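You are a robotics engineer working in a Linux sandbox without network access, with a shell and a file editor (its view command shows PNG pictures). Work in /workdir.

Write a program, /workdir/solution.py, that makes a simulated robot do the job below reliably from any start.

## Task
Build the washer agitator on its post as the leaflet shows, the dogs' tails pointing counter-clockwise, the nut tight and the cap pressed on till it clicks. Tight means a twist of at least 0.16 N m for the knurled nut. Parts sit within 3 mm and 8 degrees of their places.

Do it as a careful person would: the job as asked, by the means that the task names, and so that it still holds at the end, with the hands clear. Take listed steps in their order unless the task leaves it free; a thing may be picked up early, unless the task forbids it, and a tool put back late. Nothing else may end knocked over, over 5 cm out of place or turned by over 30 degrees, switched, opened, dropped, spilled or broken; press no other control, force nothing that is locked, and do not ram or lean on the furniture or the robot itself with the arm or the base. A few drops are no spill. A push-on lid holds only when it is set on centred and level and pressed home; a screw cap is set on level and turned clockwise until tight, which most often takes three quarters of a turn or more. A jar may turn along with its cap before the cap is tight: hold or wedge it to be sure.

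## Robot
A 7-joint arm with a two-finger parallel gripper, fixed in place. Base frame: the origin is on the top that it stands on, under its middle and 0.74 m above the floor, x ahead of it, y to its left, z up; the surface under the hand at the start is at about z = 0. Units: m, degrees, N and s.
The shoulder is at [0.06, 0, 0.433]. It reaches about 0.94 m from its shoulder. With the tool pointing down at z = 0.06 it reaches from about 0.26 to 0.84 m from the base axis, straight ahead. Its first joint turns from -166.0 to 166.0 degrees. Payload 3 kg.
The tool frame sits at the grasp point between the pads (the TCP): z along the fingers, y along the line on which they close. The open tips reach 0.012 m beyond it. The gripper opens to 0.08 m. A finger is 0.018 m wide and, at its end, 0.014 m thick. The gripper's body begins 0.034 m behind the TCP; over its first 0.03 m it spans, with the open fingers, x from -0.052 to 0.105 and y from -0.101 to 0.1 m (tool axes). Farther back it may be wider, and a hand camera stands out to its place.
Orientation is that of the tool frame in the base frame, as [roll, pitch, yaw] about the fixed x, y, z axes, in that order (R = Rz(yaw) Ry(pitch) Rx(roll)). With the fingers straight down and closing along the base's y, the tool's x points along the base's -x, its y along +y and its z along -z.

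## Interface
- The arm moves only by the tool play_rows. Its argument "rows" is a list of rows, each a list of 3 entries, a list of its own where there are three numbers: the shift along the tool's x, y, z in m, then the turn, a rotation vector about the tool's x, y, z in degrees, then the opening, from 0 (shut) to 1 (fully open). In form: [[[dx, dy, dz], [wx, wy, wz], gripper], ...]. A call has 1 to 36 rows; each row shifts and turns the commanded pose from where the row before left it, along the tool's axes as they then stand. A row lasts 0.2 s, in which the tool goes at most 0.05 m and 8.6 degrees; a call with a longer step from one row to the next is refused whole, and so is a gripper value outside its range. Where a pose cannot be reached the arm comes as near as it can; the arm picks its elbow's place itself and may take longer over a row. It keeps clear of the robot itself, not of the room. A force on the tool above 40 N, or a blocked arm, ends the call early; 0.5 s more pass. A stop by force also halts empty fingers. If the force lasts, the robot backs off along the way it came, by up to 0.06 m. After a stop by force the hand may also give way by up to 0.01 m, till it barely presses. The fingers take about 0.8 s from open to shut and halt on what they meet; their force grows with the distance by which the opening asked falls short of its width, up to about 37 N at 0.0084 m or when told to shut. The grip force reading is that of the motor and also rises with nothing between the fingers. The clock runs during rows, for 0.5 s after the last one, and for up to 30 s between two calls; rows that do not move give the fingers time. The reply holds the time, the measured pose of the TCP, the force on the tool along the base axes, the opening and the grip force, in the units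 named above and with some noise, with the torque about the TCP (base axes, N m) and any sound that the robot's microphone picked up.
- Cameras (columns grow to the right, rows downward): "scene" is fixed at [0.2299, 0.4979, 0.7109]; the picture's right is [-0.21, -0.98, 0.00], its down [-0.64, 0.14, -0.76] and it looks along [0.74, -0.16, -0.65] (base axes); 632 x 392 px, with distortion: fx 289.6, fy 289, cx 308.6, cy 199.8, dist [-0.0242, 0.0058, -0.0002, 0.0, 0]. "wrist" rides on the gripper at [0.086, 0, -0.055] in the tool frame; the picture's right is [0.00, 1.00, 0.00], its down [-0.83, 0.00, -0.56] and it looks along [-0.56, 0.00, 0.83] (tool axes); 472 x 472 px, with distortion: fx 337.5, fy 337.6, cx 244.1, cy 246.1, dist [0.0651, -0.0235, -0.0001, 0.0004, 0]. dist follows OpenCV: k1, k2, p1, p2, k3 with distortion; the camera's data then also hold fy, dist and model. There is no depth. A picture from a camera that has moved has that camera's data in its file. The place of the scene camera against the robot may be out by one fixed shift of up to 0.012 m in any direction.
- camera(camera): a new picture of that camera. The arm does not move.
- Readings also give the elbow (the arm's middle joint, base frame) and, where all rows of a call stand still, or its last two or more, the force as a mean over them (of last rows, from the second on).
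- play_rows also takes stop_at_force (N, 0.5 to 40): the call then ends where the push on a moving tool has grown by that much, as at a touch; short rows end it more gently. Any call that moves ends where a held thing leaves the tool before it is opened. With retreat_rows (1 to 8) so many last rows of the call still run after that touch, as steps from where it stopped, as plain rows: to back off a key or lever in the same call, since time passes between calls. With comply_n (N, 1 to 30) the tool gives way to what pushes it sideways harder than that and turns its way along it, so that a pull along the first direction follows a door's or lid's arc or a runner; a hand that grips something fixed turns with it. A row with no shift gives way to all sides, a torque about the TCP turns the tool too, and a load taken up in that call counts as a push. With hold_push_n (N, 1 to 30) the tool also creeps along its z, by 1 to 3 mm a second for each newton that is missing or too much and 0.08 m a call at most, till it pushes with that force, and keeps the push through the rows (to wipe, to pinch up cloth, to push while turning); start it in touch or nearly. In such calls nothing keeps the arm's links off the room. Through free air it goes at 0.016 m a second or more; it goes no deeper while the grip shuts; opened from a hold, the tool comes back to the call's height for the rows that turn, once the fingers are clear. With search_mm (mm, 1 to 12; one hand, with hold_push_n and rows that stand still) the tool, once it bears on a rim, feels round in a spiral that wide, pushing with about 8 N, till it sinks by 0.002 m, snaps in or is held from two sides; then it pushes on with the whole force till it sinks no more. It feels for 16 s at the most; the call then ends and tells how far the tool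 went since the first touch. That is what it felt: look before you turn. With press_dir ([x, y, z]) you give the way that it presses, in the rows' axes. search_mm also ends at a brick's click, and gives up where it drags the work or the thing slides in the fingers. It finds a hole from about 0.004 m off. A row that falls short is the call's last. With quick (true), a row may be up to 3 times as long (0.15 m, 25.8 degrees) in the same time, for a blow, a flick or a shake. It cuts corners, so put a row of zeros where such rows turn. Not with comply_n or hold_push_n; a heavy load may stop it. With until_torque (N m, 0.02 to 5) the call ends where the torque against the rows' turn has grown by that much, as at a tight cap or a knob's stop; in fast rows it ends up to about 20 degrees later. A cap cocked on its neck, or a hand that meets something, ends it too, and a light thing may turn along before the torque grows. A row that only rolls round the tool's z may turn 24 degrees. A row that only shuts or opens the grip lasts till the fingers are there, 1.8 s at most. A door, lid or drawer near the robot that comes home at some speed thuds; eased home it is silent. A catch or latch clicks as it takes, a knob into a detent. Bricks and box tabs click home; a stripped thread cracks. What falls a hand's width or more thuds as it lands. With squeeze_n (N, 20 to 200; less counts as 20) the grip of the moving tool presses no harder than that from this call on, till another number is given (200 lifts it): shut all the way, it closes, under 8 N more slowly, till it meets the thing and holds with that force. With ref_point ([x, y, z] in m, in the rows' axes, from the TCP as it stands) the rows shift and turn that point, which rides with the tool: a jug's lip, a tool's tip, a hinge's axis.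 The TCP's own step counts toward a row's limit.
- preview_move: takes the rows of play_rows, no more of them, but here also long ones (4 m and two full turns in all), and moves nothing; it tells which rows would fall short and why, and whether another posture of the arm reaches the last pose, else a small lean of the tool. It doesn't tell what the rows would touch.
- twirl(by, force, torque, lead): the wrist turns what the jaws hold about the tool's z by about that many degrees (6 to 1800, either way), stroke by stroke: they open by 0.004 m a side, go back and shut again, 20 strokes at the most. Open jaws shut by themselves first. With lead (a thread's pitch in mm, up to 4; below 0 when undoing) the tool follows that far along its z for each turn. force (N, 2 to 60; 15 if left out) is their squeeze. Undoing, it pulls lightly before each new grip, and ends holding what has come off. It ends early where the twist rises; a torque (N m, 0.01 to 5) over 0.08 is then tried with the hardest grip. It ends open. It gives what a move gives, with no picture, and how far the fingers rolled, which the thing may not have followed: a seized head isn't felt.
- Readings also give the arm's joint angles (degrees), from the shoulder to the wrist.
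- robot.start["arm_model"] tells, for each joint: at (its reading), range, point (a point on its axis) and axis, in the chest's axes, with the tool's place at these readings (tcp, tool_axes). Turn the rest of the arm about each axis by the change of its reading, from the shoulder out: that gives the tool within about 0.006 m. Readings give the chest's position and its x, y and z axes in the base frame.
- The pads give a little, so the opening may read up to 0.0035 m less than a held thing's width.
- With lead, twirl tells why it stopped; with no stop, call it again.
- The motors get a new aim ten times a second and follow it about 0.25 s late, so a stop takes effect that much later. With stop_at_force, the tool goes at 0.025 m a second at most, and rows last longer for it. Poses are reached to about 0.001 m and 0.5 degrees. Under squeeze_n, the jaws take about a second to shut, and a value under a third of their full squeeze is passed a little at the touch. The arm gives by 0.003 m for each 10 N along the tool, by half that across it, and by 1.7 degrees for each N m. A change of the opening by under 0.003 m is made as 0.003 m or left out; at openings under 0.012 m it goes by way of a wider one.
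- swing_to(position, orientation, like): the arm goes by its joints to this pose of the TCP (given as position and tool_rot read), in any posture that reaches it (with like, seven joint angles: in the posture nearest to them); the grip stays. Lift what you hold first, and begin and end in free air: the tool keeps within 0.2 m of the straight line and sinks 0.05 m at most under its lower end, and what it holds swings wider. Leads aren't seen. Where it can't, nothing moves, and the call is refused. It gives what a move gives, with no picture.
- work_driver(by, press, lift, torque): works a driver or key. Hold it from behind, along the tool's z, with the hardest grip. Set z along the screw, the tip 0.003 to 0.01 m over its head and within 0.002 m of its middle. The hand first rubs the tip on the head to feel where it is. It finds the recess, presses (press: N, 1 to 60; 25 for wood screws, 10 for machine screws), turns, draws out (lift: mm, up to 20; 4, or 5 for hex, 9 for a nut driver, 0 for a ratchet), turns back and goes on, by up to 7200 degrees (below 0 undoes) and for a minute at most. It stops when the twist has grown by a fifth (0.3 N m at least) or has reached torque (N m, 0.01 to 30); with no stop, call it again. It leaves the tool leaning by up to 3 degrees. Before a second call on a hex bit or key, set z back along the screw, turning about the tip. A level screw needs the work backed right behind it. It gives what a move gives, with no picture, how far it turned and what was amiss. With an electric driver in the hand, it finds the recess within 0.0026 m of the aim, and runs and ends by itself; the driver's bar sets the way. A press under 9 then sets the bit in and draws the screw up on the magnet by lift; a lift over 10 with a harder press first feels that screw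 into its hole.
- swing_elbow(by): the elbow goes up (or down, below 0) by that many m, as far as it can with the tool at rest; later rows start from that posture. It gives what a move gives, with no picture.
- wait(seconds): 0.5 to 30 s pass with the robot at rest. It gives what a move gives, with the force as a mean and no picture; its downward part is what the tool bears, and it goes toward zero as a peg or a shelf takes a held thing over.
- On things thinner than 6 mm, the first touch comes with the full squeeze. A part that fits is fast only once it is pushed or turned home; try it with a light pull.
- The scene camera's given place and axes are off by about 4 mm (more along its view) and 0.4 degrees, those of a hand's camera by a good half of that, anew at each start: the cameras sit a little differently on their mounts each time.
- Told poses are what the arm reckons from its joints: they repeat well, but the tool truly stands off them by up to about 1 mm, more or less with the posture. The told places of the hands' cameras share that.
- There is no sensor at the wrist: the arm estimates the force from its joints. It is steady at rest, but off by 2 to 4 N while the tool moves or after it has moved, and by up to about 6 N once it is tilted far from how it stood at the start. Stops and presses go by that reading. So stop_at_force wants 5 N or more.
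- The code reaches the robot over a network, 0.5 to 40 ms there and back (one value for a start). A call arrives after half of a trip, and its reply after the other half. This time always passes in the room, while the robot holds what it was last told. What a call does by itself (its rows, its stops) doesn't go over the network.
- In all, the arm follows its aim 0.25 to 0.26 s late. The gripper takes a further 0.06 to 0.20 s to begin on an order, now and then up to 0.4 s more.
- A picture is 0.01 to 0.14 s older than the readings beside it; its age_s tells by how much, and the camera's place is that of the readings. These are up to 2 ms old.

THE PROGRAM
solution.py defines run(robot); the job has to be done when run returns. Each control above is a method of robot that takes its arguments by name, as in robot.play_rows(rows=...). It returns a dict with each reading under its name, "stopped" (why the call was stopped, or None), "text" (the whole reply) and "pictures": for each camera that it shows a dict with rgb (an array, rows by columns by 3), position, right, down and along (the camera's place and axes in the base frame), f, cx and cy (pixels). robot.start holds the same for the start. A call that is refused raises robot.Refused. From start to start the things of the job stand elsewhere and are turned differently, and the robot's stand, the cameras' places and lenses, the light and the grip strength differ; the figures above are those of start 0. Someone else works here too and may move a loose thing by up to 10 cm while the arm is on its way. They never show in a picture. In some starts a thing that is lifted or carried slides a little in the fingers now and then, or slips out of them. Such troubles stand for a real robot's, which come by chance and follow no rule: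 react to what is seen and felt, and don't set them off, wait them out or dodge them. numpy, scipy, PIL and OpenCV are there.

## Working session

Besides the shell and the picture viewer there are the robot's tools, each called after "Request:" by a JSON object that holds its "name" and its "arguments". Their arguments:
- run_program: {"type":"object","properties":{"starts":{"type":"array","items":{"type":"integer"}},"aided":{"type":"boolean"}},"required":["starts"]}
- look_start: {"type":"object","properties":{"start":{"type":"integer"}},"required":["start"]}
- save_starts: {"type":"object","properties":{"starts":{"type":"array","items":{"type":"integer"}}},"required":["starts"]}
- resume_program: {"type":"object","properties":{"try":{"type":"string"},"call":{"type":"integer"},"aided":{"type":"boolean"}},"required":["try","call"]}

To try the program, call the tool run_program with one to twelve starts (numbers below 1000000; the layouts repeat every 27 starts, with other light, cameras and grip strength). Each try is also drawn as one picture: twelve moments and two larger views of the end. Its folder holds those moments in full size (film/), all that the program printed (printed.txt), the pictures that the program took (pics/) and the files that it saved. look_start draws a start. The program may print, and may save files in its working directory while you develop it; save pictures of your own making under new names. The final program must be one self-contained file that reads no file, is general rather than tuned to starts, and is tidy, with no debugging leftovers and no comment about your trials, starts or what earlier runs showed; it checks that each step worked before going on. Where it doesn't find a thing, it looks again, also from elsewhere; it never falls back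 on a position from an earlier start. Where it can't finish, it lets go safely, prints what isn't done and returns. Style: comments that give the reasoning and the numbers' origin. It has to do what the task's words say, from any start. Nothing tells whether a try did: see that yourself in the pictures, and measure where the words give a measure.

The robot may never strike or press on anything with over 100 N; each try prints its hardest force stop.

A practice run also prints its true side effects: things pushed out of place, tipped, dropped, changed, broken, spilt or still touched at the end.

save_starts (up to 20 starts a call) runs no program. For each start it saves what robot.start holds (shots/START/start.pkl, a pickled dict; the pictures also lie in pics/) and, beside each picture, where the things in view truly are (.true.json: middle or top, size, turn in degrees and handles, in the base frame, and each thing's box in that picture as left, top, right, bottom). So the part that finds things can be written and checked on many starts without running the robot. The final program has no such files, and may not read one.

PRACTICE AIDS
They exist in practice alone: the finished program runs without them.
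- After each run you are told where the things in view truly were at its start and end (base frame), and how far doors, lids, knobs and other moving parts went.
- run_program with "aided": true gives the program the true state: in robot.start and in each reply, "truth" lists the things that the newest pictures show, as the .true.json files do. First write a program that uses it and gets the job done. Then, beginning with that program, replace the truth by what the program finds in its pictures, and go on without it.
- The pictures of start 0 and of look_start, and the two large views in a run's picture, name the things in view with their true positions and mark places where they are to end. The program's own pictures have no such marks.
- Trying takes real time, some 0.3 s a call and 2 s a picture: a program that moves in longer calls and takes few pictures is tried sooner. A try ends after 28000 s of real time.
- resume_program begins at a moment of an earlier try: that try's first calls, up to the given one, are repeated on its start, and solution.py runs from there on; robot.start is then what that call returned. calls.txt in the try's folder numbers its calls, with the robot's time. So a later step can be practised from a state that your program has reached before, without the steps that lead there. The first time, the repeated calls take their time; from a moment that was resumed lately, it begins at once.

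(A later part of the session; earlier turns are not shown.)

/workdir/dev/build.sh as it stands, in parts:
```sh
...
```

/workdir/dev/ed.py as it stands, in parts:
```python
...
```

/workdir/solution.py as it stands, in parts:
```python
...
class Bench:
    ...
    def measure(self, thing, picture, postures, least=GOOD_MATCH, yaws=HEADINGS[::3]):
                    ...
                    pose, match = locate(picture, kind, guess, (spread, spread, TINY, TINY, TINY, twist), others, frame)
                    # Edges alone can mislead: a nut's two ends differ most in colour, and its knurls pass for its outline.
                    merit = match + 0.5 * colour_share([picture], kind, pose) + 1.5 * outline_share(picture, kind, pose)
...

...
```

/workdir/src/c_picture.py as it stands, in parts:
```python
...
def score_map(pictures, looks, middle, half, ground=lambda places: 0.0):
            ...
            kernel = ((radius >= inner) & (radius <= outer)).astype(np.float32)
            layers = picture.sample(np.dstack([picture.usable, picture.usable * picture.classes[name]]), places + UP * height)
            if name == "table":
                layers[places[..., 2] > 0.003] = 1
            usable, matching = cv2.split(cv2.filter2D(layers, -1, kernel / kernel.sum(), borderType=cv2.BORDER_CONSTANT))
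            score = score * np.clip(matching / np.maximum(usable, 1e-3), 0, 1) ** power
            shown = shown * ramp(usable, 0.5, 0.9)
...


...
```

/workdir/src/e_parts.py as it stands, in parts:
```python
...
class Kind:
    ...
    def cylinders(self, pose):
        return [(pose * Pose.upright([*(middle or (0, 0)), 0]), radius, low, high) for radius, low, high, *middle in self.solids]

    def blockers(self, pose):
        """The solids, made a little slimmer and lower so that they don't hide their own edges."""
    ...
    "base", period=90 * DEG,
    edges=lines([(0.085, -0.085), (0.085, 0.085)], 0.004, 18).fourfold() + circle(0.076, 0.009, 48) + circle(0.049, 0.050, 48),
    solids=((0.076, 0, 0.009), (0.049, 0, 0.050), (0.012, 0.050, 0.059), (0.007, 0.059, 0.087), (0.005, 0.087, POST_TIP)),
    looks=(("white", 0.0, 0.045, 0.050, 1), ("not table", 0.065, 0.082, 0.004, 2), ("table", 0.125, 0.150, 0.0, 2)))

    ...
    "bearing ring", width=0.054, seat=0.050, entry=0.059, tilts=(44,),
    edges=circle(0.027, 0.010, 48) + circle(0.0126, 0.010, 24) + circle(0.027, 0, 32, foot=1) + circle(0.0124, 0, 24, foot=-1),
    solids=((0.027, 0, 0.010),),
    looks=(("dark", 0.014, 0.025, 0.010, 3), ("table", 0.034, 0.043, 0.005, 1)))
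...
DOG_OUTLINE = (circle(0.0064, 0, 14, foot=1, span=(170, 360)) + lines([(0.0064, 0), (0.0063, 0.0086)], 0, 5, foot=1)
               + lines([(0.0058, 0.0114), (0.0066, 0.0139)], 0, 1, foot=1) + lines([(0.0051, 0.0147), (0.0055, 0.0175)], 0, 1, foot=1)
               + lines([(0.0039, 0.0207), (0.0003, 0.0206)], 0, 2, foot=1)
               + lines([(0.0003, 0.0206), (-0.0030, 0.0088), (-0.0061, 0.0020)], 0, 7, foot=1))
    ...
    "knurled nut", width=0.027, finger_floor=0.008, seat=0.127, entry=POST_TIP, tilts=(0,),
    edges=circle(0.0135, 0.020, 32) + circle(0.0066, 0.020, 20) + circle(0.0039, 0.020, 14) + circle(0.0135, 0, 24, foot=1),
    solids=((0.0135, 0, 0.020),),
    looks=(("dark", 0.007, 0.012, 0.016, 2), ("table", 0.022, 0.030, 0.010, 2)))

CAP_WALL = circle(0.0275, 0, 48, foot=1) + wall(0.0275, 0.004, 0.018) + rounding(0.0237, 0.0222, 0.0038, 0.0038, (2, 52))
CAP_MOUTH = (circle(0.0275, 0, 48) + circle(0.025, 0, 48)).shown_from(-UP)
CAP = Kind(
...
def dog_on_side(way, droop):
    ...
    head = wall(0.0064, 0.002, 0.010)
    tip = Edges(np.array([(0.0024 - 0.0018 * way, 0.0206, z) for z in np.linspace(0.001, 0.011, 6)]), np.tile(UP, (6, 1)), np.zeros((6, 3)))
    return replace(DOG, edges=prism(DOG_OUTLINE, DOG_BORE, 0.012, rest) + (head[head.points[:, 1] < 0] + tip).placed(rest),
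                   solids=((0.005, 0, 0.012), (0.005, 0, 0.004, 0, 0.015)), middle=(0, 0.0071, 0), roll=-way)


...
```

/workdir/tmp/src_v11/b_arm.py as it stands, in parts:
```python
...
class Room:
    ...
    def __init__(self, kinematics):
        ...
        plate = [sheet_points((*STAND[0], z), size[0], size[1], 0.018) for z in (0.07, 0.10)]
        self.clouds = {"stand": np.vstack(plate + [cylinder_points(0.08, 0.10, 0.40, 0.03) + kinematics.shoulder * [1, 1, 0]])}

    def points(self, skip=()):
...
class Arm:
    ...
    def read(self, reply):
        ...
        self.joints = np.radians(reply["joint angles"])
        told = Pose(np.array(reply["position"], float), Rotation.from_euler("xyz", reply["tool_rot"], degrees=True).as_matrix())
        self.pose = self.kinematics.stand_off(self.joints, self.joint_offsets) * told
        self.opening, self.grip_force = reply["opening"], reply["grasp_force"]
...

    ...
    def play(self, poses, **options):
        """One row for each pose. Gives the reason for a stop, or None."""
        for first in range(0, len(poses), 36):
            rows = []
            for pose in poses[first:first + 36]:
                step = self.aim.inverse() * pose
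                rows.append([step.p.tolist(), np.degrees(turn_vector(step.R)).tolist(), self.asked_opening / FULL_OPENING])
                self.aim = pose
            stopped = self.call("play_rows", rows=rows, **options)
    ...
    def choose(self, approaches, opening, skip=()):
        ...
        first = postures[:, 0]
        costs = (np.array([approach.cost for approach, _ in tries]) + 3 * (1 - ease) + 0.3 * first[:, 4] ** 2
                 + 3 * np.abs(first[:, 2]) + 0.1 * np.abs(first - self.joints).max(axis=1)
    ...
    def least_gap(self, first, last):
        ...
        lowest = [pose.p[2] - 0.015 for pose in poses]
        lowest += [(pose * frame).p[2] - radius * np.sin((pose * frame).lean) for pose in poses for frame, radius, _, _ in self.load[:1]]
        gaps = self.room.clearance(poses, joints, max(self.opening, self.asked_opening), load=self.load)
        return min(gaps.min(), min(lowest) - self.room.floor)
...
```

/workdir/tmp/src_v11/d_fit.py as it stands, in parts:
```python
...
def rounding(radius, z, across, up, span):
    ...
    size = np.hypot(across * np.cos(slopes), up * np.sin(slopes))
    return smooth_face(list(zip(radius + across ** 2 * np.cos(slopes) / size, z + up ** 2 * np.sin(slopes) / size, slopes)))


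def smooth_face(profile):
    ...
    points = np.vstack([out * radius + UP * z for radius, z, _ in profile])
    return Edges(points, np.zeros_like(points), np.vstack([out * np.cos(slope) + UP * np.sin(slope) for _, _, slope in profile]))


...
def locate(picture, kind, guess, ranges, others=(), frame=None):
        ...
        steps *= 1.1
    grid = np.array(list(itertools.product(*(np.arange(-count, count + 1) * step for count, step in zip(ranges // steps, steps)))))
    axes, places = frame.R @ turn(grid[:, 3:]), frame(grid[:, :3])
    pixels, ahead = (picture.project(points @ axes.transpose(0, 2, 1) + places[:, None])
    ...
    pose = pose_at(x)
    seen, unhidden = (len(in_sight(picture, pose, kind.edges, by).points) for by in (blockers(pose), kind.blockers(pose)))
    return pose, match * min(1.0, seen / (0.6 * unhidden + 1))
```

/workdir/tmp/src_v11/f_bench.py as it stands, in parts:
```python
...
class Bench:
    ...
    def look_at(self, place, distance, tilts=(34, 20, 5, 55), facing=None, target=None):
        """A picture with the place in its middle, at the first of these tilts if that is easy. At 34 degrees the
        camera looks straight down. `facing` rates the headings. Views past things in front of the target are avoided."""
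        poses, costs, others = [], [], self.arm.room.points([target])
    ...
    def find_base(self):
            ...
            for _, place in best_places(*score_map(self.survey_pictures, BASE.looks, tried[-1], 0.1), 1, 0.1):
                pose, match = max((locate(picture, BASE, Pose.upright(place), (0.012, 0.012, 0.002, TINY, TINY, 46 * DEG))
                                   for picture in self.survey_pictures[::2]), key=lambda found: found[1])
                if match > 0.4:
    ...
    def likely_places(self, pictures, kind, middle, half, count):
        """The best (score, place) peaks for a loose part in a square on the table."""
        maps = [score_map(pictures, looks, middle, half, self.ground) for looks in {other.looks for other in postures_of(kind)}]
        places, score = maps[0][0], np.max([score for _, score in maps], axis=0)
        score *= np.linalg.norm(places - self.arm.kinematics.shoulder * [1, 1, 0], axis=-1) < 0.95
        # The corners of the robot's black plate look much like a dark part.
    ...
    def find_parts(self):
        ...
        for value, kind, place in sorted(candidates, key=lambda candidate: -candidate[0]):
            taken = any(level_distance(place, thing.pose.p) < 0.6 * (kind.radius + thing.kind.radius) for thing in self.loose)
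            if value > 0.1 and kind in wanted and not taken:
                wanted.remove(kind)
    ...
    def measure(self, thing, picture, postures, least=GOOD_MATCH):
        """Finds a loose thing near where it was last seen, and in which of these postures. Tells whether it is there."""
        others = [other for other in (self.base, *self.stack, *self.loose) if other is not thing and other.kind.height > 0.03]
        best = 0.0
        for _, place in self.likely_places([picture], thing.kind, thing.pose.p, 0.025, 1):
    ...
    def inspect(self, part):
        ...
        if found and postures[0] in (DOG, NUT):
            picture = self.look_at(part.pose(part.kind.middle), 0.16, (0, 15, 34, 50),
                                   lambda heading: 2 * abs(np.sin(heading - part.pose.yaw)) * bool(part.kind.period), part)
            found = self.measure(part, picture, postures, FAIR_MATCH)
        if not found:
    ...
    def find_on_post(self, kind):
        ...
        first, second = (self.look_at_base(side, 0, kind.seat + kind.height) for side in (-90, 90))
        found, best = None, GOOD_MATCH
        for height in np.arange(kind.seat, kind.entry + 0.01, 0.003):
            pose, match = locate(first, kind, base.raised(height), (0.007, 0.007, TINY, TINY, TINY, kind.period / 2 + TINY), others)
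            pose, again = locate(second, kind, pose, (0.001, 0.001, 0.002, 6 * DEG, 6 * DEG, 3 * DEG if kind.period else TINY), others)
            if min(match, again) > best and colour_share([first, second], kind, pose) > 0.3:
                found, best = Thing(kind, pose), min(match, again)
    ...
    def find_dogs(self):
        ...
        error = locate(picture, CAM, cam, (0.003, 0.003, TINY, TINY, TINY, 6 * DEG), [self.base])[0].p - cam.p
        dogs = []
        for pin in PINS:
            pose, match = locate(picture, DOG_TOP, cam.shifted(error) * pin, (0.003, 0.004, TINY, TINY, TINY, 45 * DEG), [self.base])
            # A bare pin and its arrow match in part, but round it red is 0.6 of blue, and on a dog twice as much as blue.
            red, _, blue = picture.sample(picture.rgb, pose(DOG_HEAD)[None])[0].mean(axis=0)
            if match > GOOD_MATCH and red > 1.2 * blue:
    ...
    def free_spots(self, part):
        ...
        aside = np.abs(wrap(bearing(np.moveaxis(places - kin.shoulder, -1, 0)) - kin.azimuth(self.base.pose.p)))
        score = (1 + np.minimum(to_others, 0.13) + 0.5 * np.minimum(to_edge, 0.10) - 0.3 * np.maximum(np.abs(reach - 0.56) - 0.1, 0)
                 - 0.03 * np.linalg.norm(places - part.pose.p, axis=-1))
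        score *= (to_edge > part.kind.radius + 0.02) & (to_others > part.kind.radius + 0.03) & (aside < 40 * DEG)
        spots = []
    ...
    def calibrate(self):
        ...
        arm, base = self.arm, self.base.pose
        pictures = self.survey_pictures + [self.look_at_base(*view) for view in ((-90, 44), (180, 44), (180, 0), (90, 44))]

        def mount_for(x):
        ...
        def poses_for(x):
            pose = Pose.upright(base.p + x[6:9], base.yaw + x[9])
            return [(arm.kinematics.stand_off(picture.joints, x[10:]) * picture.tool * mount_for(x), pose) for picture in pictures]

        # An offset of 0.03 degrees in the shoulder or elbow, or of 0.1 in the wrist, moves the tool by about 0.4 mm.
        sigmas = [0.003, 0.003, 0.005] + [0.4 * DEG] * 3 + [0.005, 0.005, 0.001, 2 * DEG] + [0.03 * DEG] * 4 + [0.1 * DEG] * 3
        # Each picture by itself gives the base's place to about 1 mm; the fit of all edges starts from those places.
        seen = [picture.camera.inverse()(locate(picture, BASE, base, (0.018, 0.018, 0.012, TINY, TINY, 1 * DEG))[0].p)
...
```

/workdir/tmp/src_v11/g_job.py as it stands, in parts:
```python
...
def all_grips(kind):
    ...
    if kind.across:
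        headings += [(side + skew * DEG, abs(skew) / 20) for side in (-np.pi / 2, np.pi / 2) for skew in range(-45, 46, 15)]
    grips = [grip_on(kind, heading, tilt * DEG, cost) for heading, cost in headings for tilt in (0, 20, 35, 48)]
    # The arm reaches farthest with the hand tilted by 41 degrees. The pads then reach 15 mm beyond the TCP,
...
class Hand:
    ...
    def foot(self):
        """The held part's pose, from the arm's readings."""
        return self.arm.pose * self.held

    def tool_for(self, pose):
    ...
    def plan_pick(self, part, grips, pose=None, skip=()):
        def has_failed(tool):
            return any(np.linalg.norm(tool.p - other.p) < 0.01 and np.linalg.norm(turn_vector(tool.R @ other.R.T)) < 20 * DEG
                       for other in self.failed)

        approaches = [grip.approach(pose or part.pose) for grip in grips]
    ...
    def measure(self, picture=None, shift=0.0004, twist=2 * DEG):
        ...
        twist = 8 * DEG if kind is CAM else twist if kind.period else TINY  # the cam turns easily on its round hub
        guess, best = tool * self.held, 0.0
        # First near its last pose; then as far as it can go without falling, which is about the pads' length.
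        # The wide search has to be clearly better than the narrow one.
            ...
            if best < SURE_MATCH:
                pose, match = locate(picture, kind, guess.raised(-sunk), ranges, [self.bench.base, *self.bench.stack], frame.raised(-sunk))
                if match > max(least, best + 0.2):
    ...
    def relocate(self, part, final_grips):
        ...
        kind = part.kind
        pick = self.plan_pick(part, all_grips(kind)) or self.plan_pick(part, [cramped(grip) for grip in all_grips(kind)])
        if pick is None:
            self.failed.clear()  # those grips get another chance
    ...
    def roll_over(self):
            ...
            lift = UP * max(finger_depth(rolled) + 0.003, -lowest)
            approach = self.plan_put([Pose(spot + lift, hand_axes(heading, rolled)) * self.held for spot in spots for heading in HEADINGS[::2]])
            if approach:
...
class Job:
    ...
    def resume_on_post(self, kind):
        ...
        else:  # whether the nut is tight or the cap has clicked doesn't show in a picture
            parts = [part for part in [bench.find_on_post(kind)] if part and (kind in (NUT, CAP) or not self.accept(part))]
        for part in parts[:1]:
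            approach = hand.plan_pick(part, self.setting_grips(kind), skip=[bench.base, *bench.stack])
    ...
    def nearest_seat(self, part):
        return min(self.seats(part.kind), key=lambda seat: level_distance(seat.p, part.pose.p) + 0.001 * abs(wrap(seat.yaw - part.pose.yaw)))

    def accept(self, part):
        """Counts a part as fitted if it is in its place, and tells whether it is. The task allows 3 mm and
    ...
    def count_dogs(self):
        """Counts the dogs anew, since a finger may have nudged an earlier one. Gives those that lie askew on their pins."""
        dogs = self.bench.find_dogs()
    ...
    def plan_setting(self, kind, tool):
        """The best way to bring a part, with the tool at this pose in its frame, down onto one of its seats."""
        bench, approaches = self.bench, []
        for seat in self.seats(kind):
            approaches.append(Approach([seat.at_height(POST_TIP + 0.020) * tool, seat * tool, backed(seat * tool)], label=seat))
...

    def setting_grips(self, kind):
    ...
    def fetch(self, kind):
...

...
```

```bash
cd /workdir/dev; cp -r ../src ../tmp/src_v12; cat > edit3.py <<'EOF'
from ed import *
sub(B,'''        self.clouds = {"stand": np.vstack(plate + [cylinder_points(0.08, 0.10, 0.40, 0.03) + kinematics.shoulder * [1, 1, 0]])}
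''','''        column = cylinder_points(0.08, 0.10, 0.40, 0.03) + kinematics.shoulder * [1, 1, 0]
        self.clouds = {"stand": np.vstack([*plate, column])}
''')
sub(B,'''        told = Pose(np.array(reply["position"], float), Rotation.from_euler("xyz", reply["tool_rot"], degrees=True).as_matrix())
''','''        axes = Rotation.from_euler("xyz", reply["tool_rot"], degrees=True).as_matrix()
        told = Pose(np.array(reply["position"], float), axes)
''')
sub(B,'''                rows.append([step.p.tolist(), np.degrees(turn_vector(step.R)).tolist(), self.asked_opening / FULL_OPENING])
''','''                rows.append([step.p.tolist(), np.degrees(turn_vector(step.R)).tolist(), gripper])
''')
sub(B,'''        for first in range(0, len(poses), 36):
''','''        gripper = self.asked_opening / FULL_OPENING
        for first in range(0, len(poses), 36):  # a call takes 36 rows at most
''')
sub(B,'''        lowest += [(pose * frame).p[2] - radius * np.sin((pose * frame).lean) for pose in poses for frame, radius, _, _ in self.load[:1]]
''','''        for frame, radius, _, _ in self.load[:1]:  # the low edge of the load's foot
            lowest += [(pose * frame).p[2] - radius * np.sin((pose * frame).lean) for pose in poses]
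''')
sub(B,'''        costs = (np.array(''','''        # A rolled forearm (fifth joint) and a swung elbow (third) take more room; a short way breaks ties.
        costs = (np.array(''')
sub(C,'''            layers = picture.sample(np.dstack([picture.usable, picture.usable * picture.classes[name]]), places + UP * height)
''','''            masks = np.dstack([picture.usable, picture.usable * picture.classes[name]])
            layers = picture.sample(masks, places + UP * height)
''')
sub(C,'''            usable, matching = cv2.split(cv2.filter2D(layers, -1, kernel / kernel.sum(), borderType=cv2.BORDER_CONSTANT))
''','''            means = cv2.filter2D(layers, -1, kernel / kernel.sum(), borderType=cv2.BORDER_CONSTANT)
            usable, matching = cv2.split(means)
''')
sub(D,'''    return smooth_face(list(zip(radius + across ** 2 * np.cos(slopes) / size, z + up ** 2 * np.sin(slopes) / size, slopes)))
''','''    radii, heights = radius + across ** 2 * np.cos(slopes) / size, z + up ** 2 * np.sin(slopes) / size
    return smooth_face(list(zip(radii, heights, slopes)))
''')
sub(D,'''    return Edges(points, np.zeros_like(points), np.vstack([out * np.cos(slope) + UP * np.sin(slope) for _, _, slope in profile]))
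''','''    normals = np.vstack([out * np.cos(slope) + UP * np.sin(slope) for _, _, slope in profile])
    return Edges(points, np.zeros_like(points), normals)
''')
sub(D,'''    grid = np.array(list(itertools.product(*(np.arange(-count, count + 1) * step for count, step in zip(ranges // steps, steps)))))
''','''    grid = np.array(list(itertools.product(*(np.arange(-count, count + 1) for count in ranges // steps)))) * steps
''')
sub(D,'''    seen, unhidden = (len(in_sight(picture, pose, kind.edges, by).points) for by in (blockers(pose), kind.blockers(pose)))
''','''    seen = len(in_sight(picture, pose, kind.edges, blockers(pose)).points)
    unhidden = len(in_sight(picture, pose, kind.edges, kind.blockers(pose)).points)
''')
sub(P,'''        return [(pose * Pose.upright([*(middle or (0, 0)), 0]), radius, low, high) for radius, low, high, *middle in self.solids]
''','''        return [(pose * Pose.upright([*(middle or (0, 0)), 0]), radius, low, high)
                for radius, low, high, *middle in self.solids]
''')
sub(P,'''.fourfold() + circle(0.076, 0.009, 48) + circle(0.049, 0.050, 48),
    solids=((0.076, 0, 0.009), (0.049, 0, 0.050), (0.012, 0.050, 0.059), (0.007, 0.059, 0.087), (0.005, 0.087, POST_TIP)),
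''','''.fourfold()  # the square plate
    + circle(0.076, 0.009, 48) + circle(0.049, 0.050, 48),
    solids=((0.076, 0, 0.009), (0.049, 0, 0.050),
            (0.012, 0.050, 0.059), (0.007, 0.059, 0.087), (0.005, 0.087, POST_TIP)),  # the post's three steps
''')
sub(P,'''circle(0.0126, 0.010, 24) + circle(0.027, 0, 32, foot=1)''','''circle(0.0126, 0.010, 24)
    + circle(0.027, 0, 32, foot=1)''')
sub(P,'''0, 1, foot=1) + lines([(0.0051''','''0, 1, foot=1)
               + lines([(0.0051''')
sub(P,'''circle(0.0039, 0.020, 14) + circle(0.0135, 0, 24, foot=1),''','''circle(0.0039, 0.020, 14)
    + circle(0.0135, 0, 24, foot=1),''')
sub(P,'''CAP_WALL = circle(0.0275, 0, 48, foot=1) + wall(0.0275, 0.004, 0.018) + rounding(0.0237, 0.0222, 0.0038, 0.0038, (2, 52))
''','''CAP_WALL = (circle(0.0275, 0, 48, foot=1) + wall(0.0275, 0.004, 0.018)
            + rounding(0.0237, 0.0222, 0.0038, 0.0038, (2, 52)))
''')
sub(P,'''    tip = Edges(np.array([(0.0024 - 0.0018 * way, 0.0206, z) for z in np.linspace(0.001, 0.011, 6)]), np.tile(UP, (6, 1)), np.zeros((6, 3)))
    return replace(DOG, edges=prism(DOG_OUTLINE, DOG_BORE, 0.012, rest) + (head[head.points[:, 1] < 0] + tip).placed(rest),
''','''    tip = np.array([(0.0024 - 0.0018 * way, 0.0206, z) for z in np.linspace(0.001, 0.011, 6)])
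    ends = head[head.points[:, 1] < 0] + Edges(tip, np.tile(UP, (len(tip), 1)), np.zeros_like(tip))
    return replace(DOG, edges=prism(DOG_OUTLINE, DOG_BORE, 0.012, rest) + ends.placed(rest),
''')
sub(F,'''camera looks straight down. `facing` rates the headings. Views past things in front of the target are avoided."""''',
      '''camera looks straight down. `facing` rates the headings. Views that hide the target are avoided."""''')
sub(F,'''                pose, match = max((locate(picture, BASE, Pose.upright(place), (0.012, 0.012, 0.002, TINY, TINY, 46 * DEG))
''','''                ranges = (0.012, 0.012, 0.002, TINY, TINY, 46 * DEG)
                pose, match = max((locate(picture, BASE, Pose.upright(place), ranges)
''')
sub(F,'''        maps = [score_map(pictures, looks, middle, half, self.ground) for looks in {other.looks for other in postures_of(kind)}]
''','''        maps = [score_map(pictures, looks, middle, half, self.ground)
                for looks in {other.looks for other in postures_of(kind)}]
''')
sub(F,'''(kind.radius + thing.kind.radius) for thing in self.loose)''','''(kind.radius + thing.kind.radius)
                        for thing in self.loose)''')
sub(F,'''Finds a loose thing near where it was last seen, and in which of these postures. Tells whether it is there.''',
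      '''Finds a loose thing near its last place, and in which of these postures. Tells whether it is there.''')
sub(F,'''*self.loose) if other is not thing and other.kind.height > 0.03]''','''*self.loose)
                  if other is not thing and other.kind.height > 0.03]''')
sub(F,'''# Edges alone can mislead: a nut's two ends differ most in colour, and its knurls pass for its outline.''',
      '''# Edges can mislead: a nut's two ends differ most in colour, and its knurls pass for its outline.''')
sub(F,'''            picture = self.look_at(part.pose(part.kind.middle), 0.16, (0, 15, 34, 50),
                                   lambda heading: 2 * abs(np.sin(heading - part.pose.yaw)) * bool(part.kind.period), part)
''','''            picture = self.look_at(part.pose(part.kind.middle), 0.16, (0, 15, 34, 50),
                                   lambda heading: 2 * abs(np.sin(heading - part.pose.yaw)) * part.kind.oblong, part)
''')
sub(F,'''            pose, match = locate(first, kind, base.raised(height), (0.007, 0.007, TINY, TINY, TINY, kind.period / 2 + TINY), others)
            pose, again = locate(second, kind, pose, (0.001, 0.001, 0.002, 6 * DEG, 6 * DEG, 3 * DEG if kind.period else TINY), others)
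''','''            pose, match = locate(first, kind, base.raised(height), wide, others)
            pose, again = locate(second, kind, pose, narrow, others)
''')
sub(F,'''        found, best = None, GOOD_MATCH
''','''        wide = (0.007, 0.007, TINY, TINY, TINY, kind.period / 2 + TINY)
        narrow = (0.001, 0.001, 0.002, 6 * DEG, 6 * DEG, 3 * DEG if kind.period else TINY)
        found, best = None, GOOD_MATCH
''')
sub(F,'''        dogs = []
        for pin in PINS:
            pose, match = locate(picture, DOG_TOP, cam.shifted(error) * pin, (0.003, 0.004, TINY, TINY, TINY, 45 * DEG), [self.base])
            # A bare pin and its arrow match in part, but round it red is 0.6 of blue, and on a dog twice as much as blue.
''','''        dogs, ranges = [], (0.003, 0.004, TINY, TINY, TINY, 45 * DEG)
        for pin in PINS:
            pose, match = locate(picture, DOG_TOP, cam.shifted(error) * pin, ranges, [self.base])
            # A bare pin and its arrow match in part, but round it red is 0.6 of blue, and on a dog twice blue.
''')
sub(F,'''        score = (1 + np.minimum(to_others, 0.13) + 0.5 * np.minimum(to_edge, 0.10) - 0.3 * np.maximum(np.abs(reach - 0.56) - 0.1, 0)
                 - 0.03 * np.linalg.norm(places - part.pose.p, axis=-1))
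''','''        # The hand needs up to 0.13 m round a part, and every tilt can be reached 0.46 to 0.66 m from the shoulder.
        score = (1 + np.minimum(to_others, 0.13) + 0.5 * np.minimum(to_edge, 0.10)
                 - 0.3 * np.maximum(np.abs(reach - 0.56) - 0.1, 0)
                 - 0.03 * np.linalg.norm(places - part.pose.p, axis=-1))
''')
sub(F,'''        pictures = self.survey_pictures + [self.look_at_base(*view) for view in ((-90, 44), (180, 44), (180, 0), (90, 44))]
''','''        views = ((-90, 44), (180, 44), (180, 0), (90, 44))  # sides and tilts like those of the later work
        pictures = self.survey_pictures + [self.look_at_base(*view) for view in views]
''')
sub(F,'''picture.tool * mount_for(x), pose) for picture in pictures]''','''picture.tool * mount_for(x), pose)
                    for picture in pictures]''')
sub(F,'''        sigmas = [0.003, 0.003, 0.005] + [0.4 * DEG] * 3 + [0.005, 0.005, 0.001, 2 * DEG] + [0.03 * DEG] * 4 + [0.1 * DEG] * 3
''','''        sigmas = ([0.003, 0.003, 0.005] + [0.4 * DEG] * 3 + [0.005, 0.005, 0.001, 2 * DEG]
                  + [0.03 * DEG] * 4 + [0.1 * DEG] * 3)
''')
sub(G,'''abs(skew) / 20) for side in (-np.pi / 2, np.pi / 2) for skew in range(-45, 46, 15)]''','''abs(skew) / 20)
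                     for side in (-np.pi / 2, np.pi / 2) for skew in range(-45, 46, 15)]''')
sub(G,'''            return any(np.linalg.norm(tool.p - other.p) < 0.01 and np.linalg.norm(turn_vector(tool.R @ other.R.T)) < 20 * DEG
                       for other in self.failed)
''','''            offsets = [other.inverse() * tool for other in self.failed]
            return any(np.linalg.norm(off.p) < 0.01 and np.linalg.norm(turn_vector(off.R)) < 20 * DEG for off in offsets)
'''.replace("            return any(np.linalg.norm(off.p) < 0.01 and np.linalg.norm(turn_vector(off.R)) < 20 * DEG for off in offsets)","            return any(np.linalg.norm(off.p) < 0.01 and np.linalg.norm(turn_vector(off.R)) < 20 * DEG\n                       for off in offsets)"))
sub(G,'''ranges, [self.bench.base, *self.bench.stack], frame.raised(-sunk))''','''ranges, others, frame.raised(-sunk))''')
sub(G,'''        guess, best = tool * self.held, 0.0
''','''        guess, others, best = tool * self.held, [self.bench.base, *self.bench.stack], 0.0
''')
sub(G,'''        pick = self.plan_pick(part, all_grips(kind)) or self.plan_pick(part, [cramped(grip) for grip in all_grips(kind)])
''','''        grips = all_grips(kind)
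        pick = self.plan_pick(part, grips) or self.plan_pick(part, [cramped(grip) for grip in grips])
''')
sub(G,'''* self.held for spot in spots for heading in HEADINGS[::2]])''','''* self.held
                                      for spot in spots for heading in HEADINGS[::2]])''')
sub(G,'''            parts = [part for part in [bench.find_on_post(kind)] if part and (kind in (NUT, CAP) or not self.accept(part))]
''','''            part = bench.find_on_post(kind)
            parts = [part] if part and (kind in (NUT, CAP) or not self.accept(part)) else []
''')
sub(G,'''        return min(self.seats(part.kind), key=lambda seat: level_distance(seat.p, part.pose.p) + 0.001 * abs(wrap(seat.yaw - part.pose.yaw)))
''','''        return min(self.seats(part.kind),
                   key=lambda seat: level_distance(seat.p, part.pose.p) + 0.001 * abs(wrap(seat.yaw - part.pose.yaw)))
''')
sub(G,'''Counts the dogs anew, since a finger may have nudged an earlier one. Gives those that lie askew on their pins.''',
      '''Counts the dogs anew, since a finger may have nudged an earlier one. Gives those that lie askew.''')
sub(G,'''        bench, approaches = self.bench, []
        for seat in self.seats(kind):
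            approaches.append(Approach([seat.at_height(POST_TIP + 0.020) * tool, seat * tool, backed(seat * tool)], label=seat))
        return self.arm.choose(approaches, kind.width + 0.008, skip=[bench.base, *bench.stack])
''','''        approaches = [Approach([seat.at_height(POST_TIP + 0.020) * tool, seat * tool, backed(seat * tool)], label=seat)
                      for seat in self.seats(kind)]
        return self.arm.choose(approaches, kind.width + 0.008, skip=[self.bench.base, *self.bench.stack])
''')
sub(G,'''        part = min(bench.lying_about(kind),
                   key=lambda thing: level_distance(thing.pose.p, bench.base.pose.p) + arm.variety * arm.chance.random() / 4)
''','''        post = bench.base.pose.p
        part = min(bench.lying_about(kind),
                   key=lambda thing: level_distance(thing.pose.p, post) + arm.variety * arm.chance.random() / 4)
''')
sub(G,'''                self.arm.play([seat * Pose.upright([0, -0.8 * beside, 0], -off.yaw) * seat.inverse() * self.arm.aim] * 3)
''','''                correction = seat * Pose.upright([0, -0.8 * beside, 0], -off.yaw) * seat.inverse()
                self.arm.play([correction * self.arm.aim] * 3)
''')
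EOF
python3 edit3.py; cd ..; awk 'length>120 {print FILENAME":"FNR":"length": "$0}' src/*.py; dev/build.sh; cat dev/rp.py | head -20
```

```text
1886 solution.py
# replay a recorded run through the current sources: python3 rp.py RUN [patch.py]
import sys,os
os.environ['REPLAY']='1'
from mod import *
import mod
G=vars(mod)
if len(sys.argv)>2: exec(open(sys.argv[2]).read(),G)
exec(compile(open('/workdir/dev/rec.py').read(),'rec','exec'),G)
r=Replay(sys.argv[1]); os.makedirs('/workdir/tmp/rp',exist_ok=True); os.chdir('/workdir/tmp/rp')
G['run'](r)
```

```bash
cd /workdir/dev; export OMP_NUM_THREADS=1 OPENBLAS_NUM_THREADS=1; for r in 052_start164 053_start168; do python3 rp.py $r | tail -2; diff ../tmp/rp/notes.txt ../runs/$r/notes.txt | wc -l; done; cd ..; dev/build.sh; tail -5 solution.py
```

```text
The agitator is built.
calls 513 real 59 cpu 62
0
The agitator is built.
calls 518 real 106 cpu 109
0
1886 solution.py
        return tight


def run(robot):
    Job(robot).run()
```

```bash
cd /workdir; dev/build.sh; cat src/[a-y]_*.py | cmp - solution.py && echo same; grep -c "pickle\|truth" solution.py
```

```text
1886 solution.py
same
0
```

Request:
{"name": "run_program", "arguments": {"starts": [300,301,302,303,304,305,306,307,308,309,310,311]}}

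```text
start 300: the program ran to its end; ended at 696 s after 374 calls; force stops 0; side effects: none; picture: runs/054_start300/film.png
truly, at the start (base frame, m): bearing ring middle [0.342, 0.364, 0.005], turned 123.0 degrees; ratchet cam middle [0.486, 0.446, 0.017], turned -85.0 degrees; ratchet dog middle [0.245, 0.246, 0.006], turned 22.0 degrees; ratchet dog middle [0.641, 0.558, 0.006], turned -72.0 degrees; ratchet dog middle [0.622, 0.611, 0.006], turned -157.0 degrees; ratchet dog middle [0.402, 0.403, 0.006], turned -123.0 degrees; dog keeper middle [0.743, 0.288, 0.008], turned -177.0 degrees; spiral auger middle [0.309, 0.13, 0.041], turned -19.0 degrees; knurled nut middle [0.298, 0.312, 0.01], turned -110.0 degrees; agitator cap middle [0.202, 0.288, 0.016], turned -132.0 degrees; leaflet middle [0.599, -0.045, 0.133], turned -150.0 degrees
truly, at the end (base frame, m): spiral auger middle [0.426, 0.263, 0.091], turned -19.0 degrees; agitator cap middle [0.431, 0.261, 0.141], turned -177.0 degrees; leaflet middle [0.599, -0.045, 0.133], turned -150.0 degrees
The agitator is built.

start 301: the program ran to its end; ended at 601 s after 320 calls; force stops 0; side effects: none; picture: runs/054_start301/film.png
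truly, at the start (base frame, m): bearing ring middle [0.61, 0.167, 0.005], turned 75.0 degrees; ratchet cam middle [0.874, 0.034, 0.017], turned -94.0 degrees; ratchet dog middle [0.667, 0.185, 0.006], turned -166.0 degrees; ratchet dog middle [0.661, -0.034, 0.006], turned 19.0 degrees; ratchet dog middle [0.733, 0.241, 0.006], turned 70.0 degrees; ratchet dog middle [0.813, 0.148, 0.006], turned 62.0 degrees; dog keeper middle [0.739, 0.069, 0.008], turned 31.0 degrees; spiral auger middle [0.328, -0.021, 0.041], turned -90.0 degrees; knurled nut middle [0.375, 0.233, 0.01], turned -26.0 degrees; agitator cap middle [0.482, 0.193, 0.016], turned 79.0 degrees; leaflet middle [0.554, -0.296, 0.133], turned -176.0 degrees
truly, at the end (base frame, m): spiral auger middle [0.54, 0.036, 0.091], turned -90.0 degrees; agitator cap middle [0.54, 0.03, 0.141], turned 79.0 degrees; leaflet middle [0.554, -0.296, 0.133], turned -176.0 degrees
Fitting the ratchet cam: the ratchet cam is not where it was.
The agitator is built.

start 302: the program ran to its end; ended at 607 s after 322 calls; force stops 0; side effects: none; picture: runs/054_start302/film.png
truly, at the start (base frame, m): bearing ring middle [0.303, -0.128, 0.005], turned 56.0 degrees; ratchet cam middle [0.461, -0.457, 0.017], turned 57.0 degrees; ratchet dog middle [0.045, -0.275, 0.006], turned 128.0 degrees; ratchet dog middle [0.146, -0.32, 0.006], turned -120.0 degrees; ratchet dog middle [0.227, -0.434, 0.006], turned 76.0 degrees; ratchet dog middle [0.247, -0.372, 0.006], turned 46.0 degrees; dog keeper middle [0.336, -0.291, 0.008], turned 102.0 degrees; spiral auger middle [0.717, -0.279, 0.041], turned -35.0 degrees; knurled nut middle [0.579, -0.408, 0.01], turned -73.0 degrees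; agitator cap middle [0.723, -0.45, 0.016], turned 167.0 degrees
truly, at the end (base frame, m): spiral auger middle [0.505, -0.283, 0.091], turned 25.0 degrees; agitator cap middle [0.51, -0.281, 0.141], turned 17.0 degrees; leaflet middle [0.606, 0.047, 0.133], turned -3.0 degrees
Fitting the bearing ring: the bearing ring is not where it was.
The agitator is built.

start 303: the program ran to its end; ended at 576 s after 317 calls; force stops 0; side effects: none; picture: runs/054_start303/film.png
truly, at the start (base frame, m): bearing ring middle [0.735, -0.353, 0.005], turned -93.0 degrees; ratchet cam middle [0.601, -0.288, 0.017], turned 42.0 degrees; ratchet dog middle [0.619, -0.601, 0.006], turned -66.0 degrees; ratchet dog middle [0.581, -0.398, 0.006], turned -160.0 degrees; ratchet dog middle [0.522, -0.233, 0.006], turned -139.0 degrees; ratchet dog middle [0.492, -0.459, 0.006], turned -82.0 degrees; dog keeper middle [0.63, -0.466, 0.008], turned 54.0 degrees; spiral auger middle [0.295, -0.238, 0.041], turned 37.0 degrees; knurled nut middle [0.437, -0.123, 0.01], turned 105.0 degrees; agitator cap middle [0.369, -0.083, 0.016], turned 15.0 degrees; leaflet middle [0.287, -0.58, 0.133], turned 129.0 degrees
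truly, at the end (base frame, m): spiral auger middle [0.434, -0.329, 0.091], turned 37.0 degrees; agitator cap middle [0.439, -0.325, 0.141], turned -15.0 degrees; leaflet middle [0.287, -0.58, 0.133], turned 129.0 degrees
The agitator is built.

start 304: the program ran to its end; ended at 694 s after 373 calls; force stops 0; side effects: none; picture: runs/054_start304/film.png
truly, at the start (base frame, m): bearing ring middle [0.377, 0.156, 0.005], turned 81.0 degrees; ratchet cam middle [0.617, 0.027, 0.017], turned 21.0 degrees; ratchet dog middle [0.625, -0.104, 0.006], turned -145.0 degrees; ratchet dog middle [0.439, 0.187, 0.006], turned -9.0 degrees; ratchet dog middle [0.883, -0.064, 0.006], turned 36.0 degrees; ratchet dog middle [0.698, 0.076, 0.006], turned -169.0 degrees; dog keeper middle [0.784, 0.084, 0.008], turned -151.0 degrees; spiral auger middle [0.473, -0.152, 0.041], turned 177.0 degrees; knurled nut middle [0.343, 0.069, 0.01], turned -137.0 degrees; agitator cap middle [0.259, -0.015, 0.016], turned -29.0 degrees; leaflet middle [0.552, -0.349, 0.133], turned 175.0 degrees
truly, at the end (base frame, m): spiral auger middle [0.495, -0.019, 0.091], turned -169.0 degrees; agitator cap middle [0.49, -0.021, 0.141], turned -82.0 degrees; leaflet middle [0.552, -0.349, 0.133], turned 175.0 degrees
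Fitting the dog keeper: the dog keeper is not where it was.
Fitting the cap: a move was cut short (the held thing left the tool; the commanded pose is now the measured one).
The agitator is built.

start 305: the program ran to its end; ended at 638 s after 334 calls; force stops 0; side effects: none; picture: runs/054_start305/film.png
truly, at the start (base frame, m): bearing ring middle [0.345, 0.326, 0.005], turned -139.0 degrees; ratchet cam middle [0.345, 0.77, 0.017], turned -80.0 degrees; ratchet dog middle [0.422, 0.697, 0.006], turned 174.0 degrees; ratchet dog middle [0.304, 0.588, 0.006], turned -147.0 degrees; ratchet dog middle [0.385, 0.462, 0.006], turned 59.0 degrees; ratchet dog middle [0.269, 0.621, 0.006], turned -162.0 degrees; dog keeper middle [0.489, 0.487, 0.008], turned -38.0 degrees; spiral auger middle [0.05, 0.305, 0.041], turned -47.0 degrees; knurled nut middle [0.013, 0.435, 0.01], turned 33.0 degrees; agitator cap middle [0.102, 0.473, 0.016], turned -83.0 degrees; leaflet middle [0.439, 0.177, 0.133], turned -132.0 degrees
truly, at the end (base frame, m): spiral auger middle [0.216, 0.409, 0.091], turned -62.0 degrees; agitator cap middle [0.219, 0.404, 0.141], turned -82.0 degrees; leaflet middle [0.439, 0.177, 0.133], turned -132.0 degrees
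Fitting the bearing ring: the bearing ring is not where it was.
The agitator is built.

start 306: the program ran to its end; ended at 633 s after 332 calls; force stops 0; side effects: none; picture: runs/054_start306/film.png
truly, at the start (base frame, m): bearing ring middle [0.534, 0.205, 0.005], turned -126.0 degrees; ratchet cam middle [0.801, 0.076, 0.017], turned -113.0 degrees; ratchet dog middle [0.767, 0.198, 0.006], turned 138.0 degrees; ratchet dog middle [0.892, -0.056, 0.006], turned 51.0 degrees; ratchet dog middle [0.816, -0.045, 0.006], turned -55.0 degrees; ratchet dog middle [0.848, 0.18, 0.006], turned -9.0 degrees; dog keeper middle [0.686, 0.144, 0.008], turned -106.0 degrees; spiral auger middle [0.354, 0.058, 0.041], turned -32.0 degrees; knurled nut middle [0.436, -0.088, 0.01], turned -77.0 degrees; agitator cap middle [0.364, 0.198, 0.016], turned 86.0 degrees
truly, at the end (base frame, m): spiral auger middle [0.536, 0.034, 0.091], turned -46.0 degrees; agitator cap middle [0.54, 0.03, 0.141], turned 86.0 degrees; leaflet middle [0.571, -0.28, 0.133], turned 179.0 degrees
The agitator is built.

start 307: the program ran to its end; ended at 561 s after 297 calls; force stops 0; side effects: none; picture: runs/054_start307/film.png
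truly, at the start (base frame, m): bearing ring middle [0.436, -0.444, 0.005], turned 121.0 degrees; ratchet cam middle [0.501, -0.107, 0.017], turned 50.0 degrees; ratchet dog middle [0.681, -0.425, 0.006], turned -15.0 degrees; ratchet dog middle [0.638, -0.27, 0.006], turned 31.0 degrees; ratchet dog middle [0.504, -0.397, 0.006], turned -147.0 degrees; ratchet dog middle [0.709, -0.326, 0.006], turned -171.0 degrees; dog keeper middle [0.574, -0.523, 0.008], turned -62.0 degrees; spiral auger middle [0.349, -0.075, 0.041], turned -117.0 degrees; knurled nut middle [0.259, 0.026, 0.01], turned 57.0 degrees; agitator cap middle [0.305, -0.352, 0.016], turned -99.0 degrees
truly, at the end (base frame, m): spiral auger middle [0.442, -0.25, 0.091], turned -132.0 degrees; agitator cap middle [0.438, -0.254, 0.141], turned -69.0 degrees; leaflet middle [0.158, -0.46, 0.133], turned 137.0 degrees
The agitator is built.

start 308: the program ran to its end; ended at 613 s after 321 calls; force stops 0; side effects: none; picture: runs/054_start308/film.png
truly, at the start (base frame, m): bearing ring middle [0.801, 0.208, 0.005], turned -174.0 degrees; ratchet cam middle [0.812, 0.087, 0.017], turned 10.0 degrees; ratchet dog middle [0.732, 0.289, 0.006], turned -131.0 degrees; ratchet dog middle [0.7, 0.147, 0.006], turned -180.0 degrees; ratchet dog middle [0.562, 0.268, 0.006], turned 45.0 degrees; ratchet dog middle [0.664, 0.283, 0.006], turned 96.0 degrees; dog keeper middle [0.587, 0.004, 0.008], turned -165.0 degrees; spiral auger middle [0.362, 0.094, 0.041], turned -177.0 degrees; knurled nut middle [0.274, 0.254, 0.01], turned 58.0 degrees; agitator cap middle [0.353, 0.243, 0.016], turned -93.0 degrees
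truly, at the end (base frame, m): spiral auger middle [0.496, 0.129, 0.091], turned 168.0 degrees; agitator cap middle [0.49, 0.13, 0.141], turned -138.0 degrees; leaflet middle [0.5, -0.17, 0.133], turned -178.0 degrees
Fitting the ratchet cam: a move was cut short (stopped in row 7: the held thing left the tool; the commanded pose is now the measured one).
The agitator is built.

start 309: the program ran to its end; ended at 806 s after 453 calls; force stops 0; side effects: none; picture: runs/054_start309/film.png
truly, at the start (base frame, m): bearing ring middle [0.598, 0.068, 0.005], turned 109.0 degrees; ratchet cam middle [0.523, -0.131, 0.017], turned -95.0 degrees; ratchet dog middle [0.397, 0.149, 0.006], turned -8.0 degrees; ratchet dog middle [0.604, 0.138, 0.006], turned 69.0 degrees; ratchet dog middle [0.59, -0.021, 0.006], turned -57.0 degrees; ratchet dog middle [0.71, 0.162, 0.006], turned -109.0 degrees; dog keeper middle [0.767, -0.004, 0.008], turned 38.0 degrees; spiral auger middle [0.205, 0.011, 0.041], turned -16.0 degrees; knurled nut middle [0.34, 0.08, 0.01], turned 112.0 degrees; agitator cap middle [0.33, 0.174, 0.016], turned 149.0 degrees
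truly, at the end (base frame, m): spiral auger middle [0.434, 0.031, 0.091], turned -16.0 degrees; agitator cap middle [0.44, 0.03, 0.141], turned 119.0 degrees; leaflet middle [0.429, -0.299, 0.133], turned -180.0 degrees
Fitting the ratchet dog: the ratchet dog has slipped out of the fingers.
Fitting the ratchet dog: a move was cut short (the held thing left the tool; the commanded pose is now the measured one).
Fitting the ratchet dog: a move was cut short (the held thing left the tool; the commanded pose is now the measured one).
The agitator is built.

start 310: the program ran to its end; ended at 632 s after 323 calls; force stops 0; side effects: none; picture: runs/054_start310/film.png
truly, at the start (base frame, m): bearing ring middle [0.783, 0.082, 0.005], turned 82.0 degrees; ratchet cam middle [0.637, 0.079, 0.017], turned -59.0 degrees; ratchet dog middle [0.488, 0.182, 0.006], turned -67.0 degrees; ratchet dog middle [0.789, -0.001, 0.006], turned 124.0 degrees; ratchet dog middle [0.733, 0.196, 0.006], turned 37.0 degrees; ratchet dog middle [0.772, -0.119, 0.006], turned -128.0 degrees; dog keeper middle [0.648, -0.062, 0.008], turned -48.0 degrees; spiral auger middle [0.3, 0.05, 0.041], turned -78.0 degrees; knurled nut middle [0.319, -0.126, 0.01], turned -50.0 degrees; agitator cap middle [0.173, 0.098, 0.016], turned 67.0 degrees
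truly, at the end (base frame, m): spiral auger middle [0.491, -0.014, 0.091], turned -93.0 degrees; agitator cap middle [0.491, -0.019, 0.141], turned 52.0 degrees; leaflet middle [0.417, -0.352, 0.133], turned -170.0 degrees
Fitting the ratchet cam: the ratchet cam is not where it was.
The agitator is built.

start 311: the program ran to its end; ended at 604 s after 314 calls; force stops 0; side effects: none; picture: runs/054_start311/film.png
truly, at the start (base frame, m): bearing ring middle [0.729, 0.149, 0.005], turned -31.0 degrees; ratchet cam middle [0.341, 0.107, 0.017], turned 71.0 degrees; ratchet dog middle [0.855, 0.055, 0.006], turned 45.0 degrees; ratchet dog middle [0.596, 0.169, 0.006], turned -68.0 degrees; ratchet dog middle [0.768, 0.066, 0.006], turned 174.0 degrees; ratchet dog middle [0.637, -0.048, 0.006], turned -98.0 degrees; dog keeper middle [0.559, -0.129, 0.008], turned 109.0 degrees; spiral auger middle [0.31, -0.079, 0.041], turned -35.0 degrees; knurled nut middle [0.254, 0.203, 0.01], turned -2.0 degrees; agitator cap middle [0.632, 0.069, 0.016], turned -127.0 degrees; leaflet middle [0.388, -0.32, 0.133], turned 175.0 degrees
truly, at the end (base frame, m): spiral auger middle [0.485, 0.032, 0.091], turned -20.0 degrees; agitator cap middle [0.49, 0.03, 0.141], turned -127.0 degrees; leaflet middle [0.388, -0.32, 0.133], turned 175.0 degrees
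The agitator is built.
```

```bash
cd /workdir/runs; ls 054_start309; ls 054_start309/pics | wc -l; ls 054_start309/pics | head -4; ls 054_start309/film; tail -42 054_start309/calls.txt | cut -c1-200
```

```text
calls.txt
film
film.png
pics
printed.txt
solution.py
298
000_scene.json
000_scene.png
000_wrist.json
000_wrist.png
00_0s.png
01_33s.png
02_75s.png
03_100s.png
04_126s.png
05_157s.png
06_226s.png
07_294s.png
08_363s.png
09_451s.png
10_671s.png
11_806s.png
412 605.0 s camera
413 606.1 s play_rows
414 607.7 s play_rows
415 607.7 s camera
416 670.9 s twirl
417 732.2 s twirl
418 765.6 s twirl
419 766.7 s play_rows
420 767.8 s play_rows
421 768.9 s play_rows
422 769.8 s play_rows
423 771.9 s play_rows
424 773.5 s play_rows
425 773.6 s camera
426 775.5 s swing_to
427 775.5 s camera
428 777.1 s play_rows
429 778.6 s swing_to
430 778.6 s camera
431 782.7 s play_rows
432 782.7 s camera
433 784.2 s play_rows
434 786.1 s play_rows
435 786.1 s camera
436 788.0 s swing_to
437 789.5 s swing_to
438 790.3 s swing_to
439 791.6 s play_rows
440 791.6 s camera
441 792.8 s play_rows
442 795.1 s play_rows
443 795.1 s camera
444 796.3 s play_rows
445 797.9 s play_rows
446 797.9 s camera
447 800.0 s play_rows
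448 800.0 s camera
449 801.0 s play_rows
450 803.1 s play_rows
451 804.2 s play_rows
452 804.2 s camera
453 805.8 s play_rows
```

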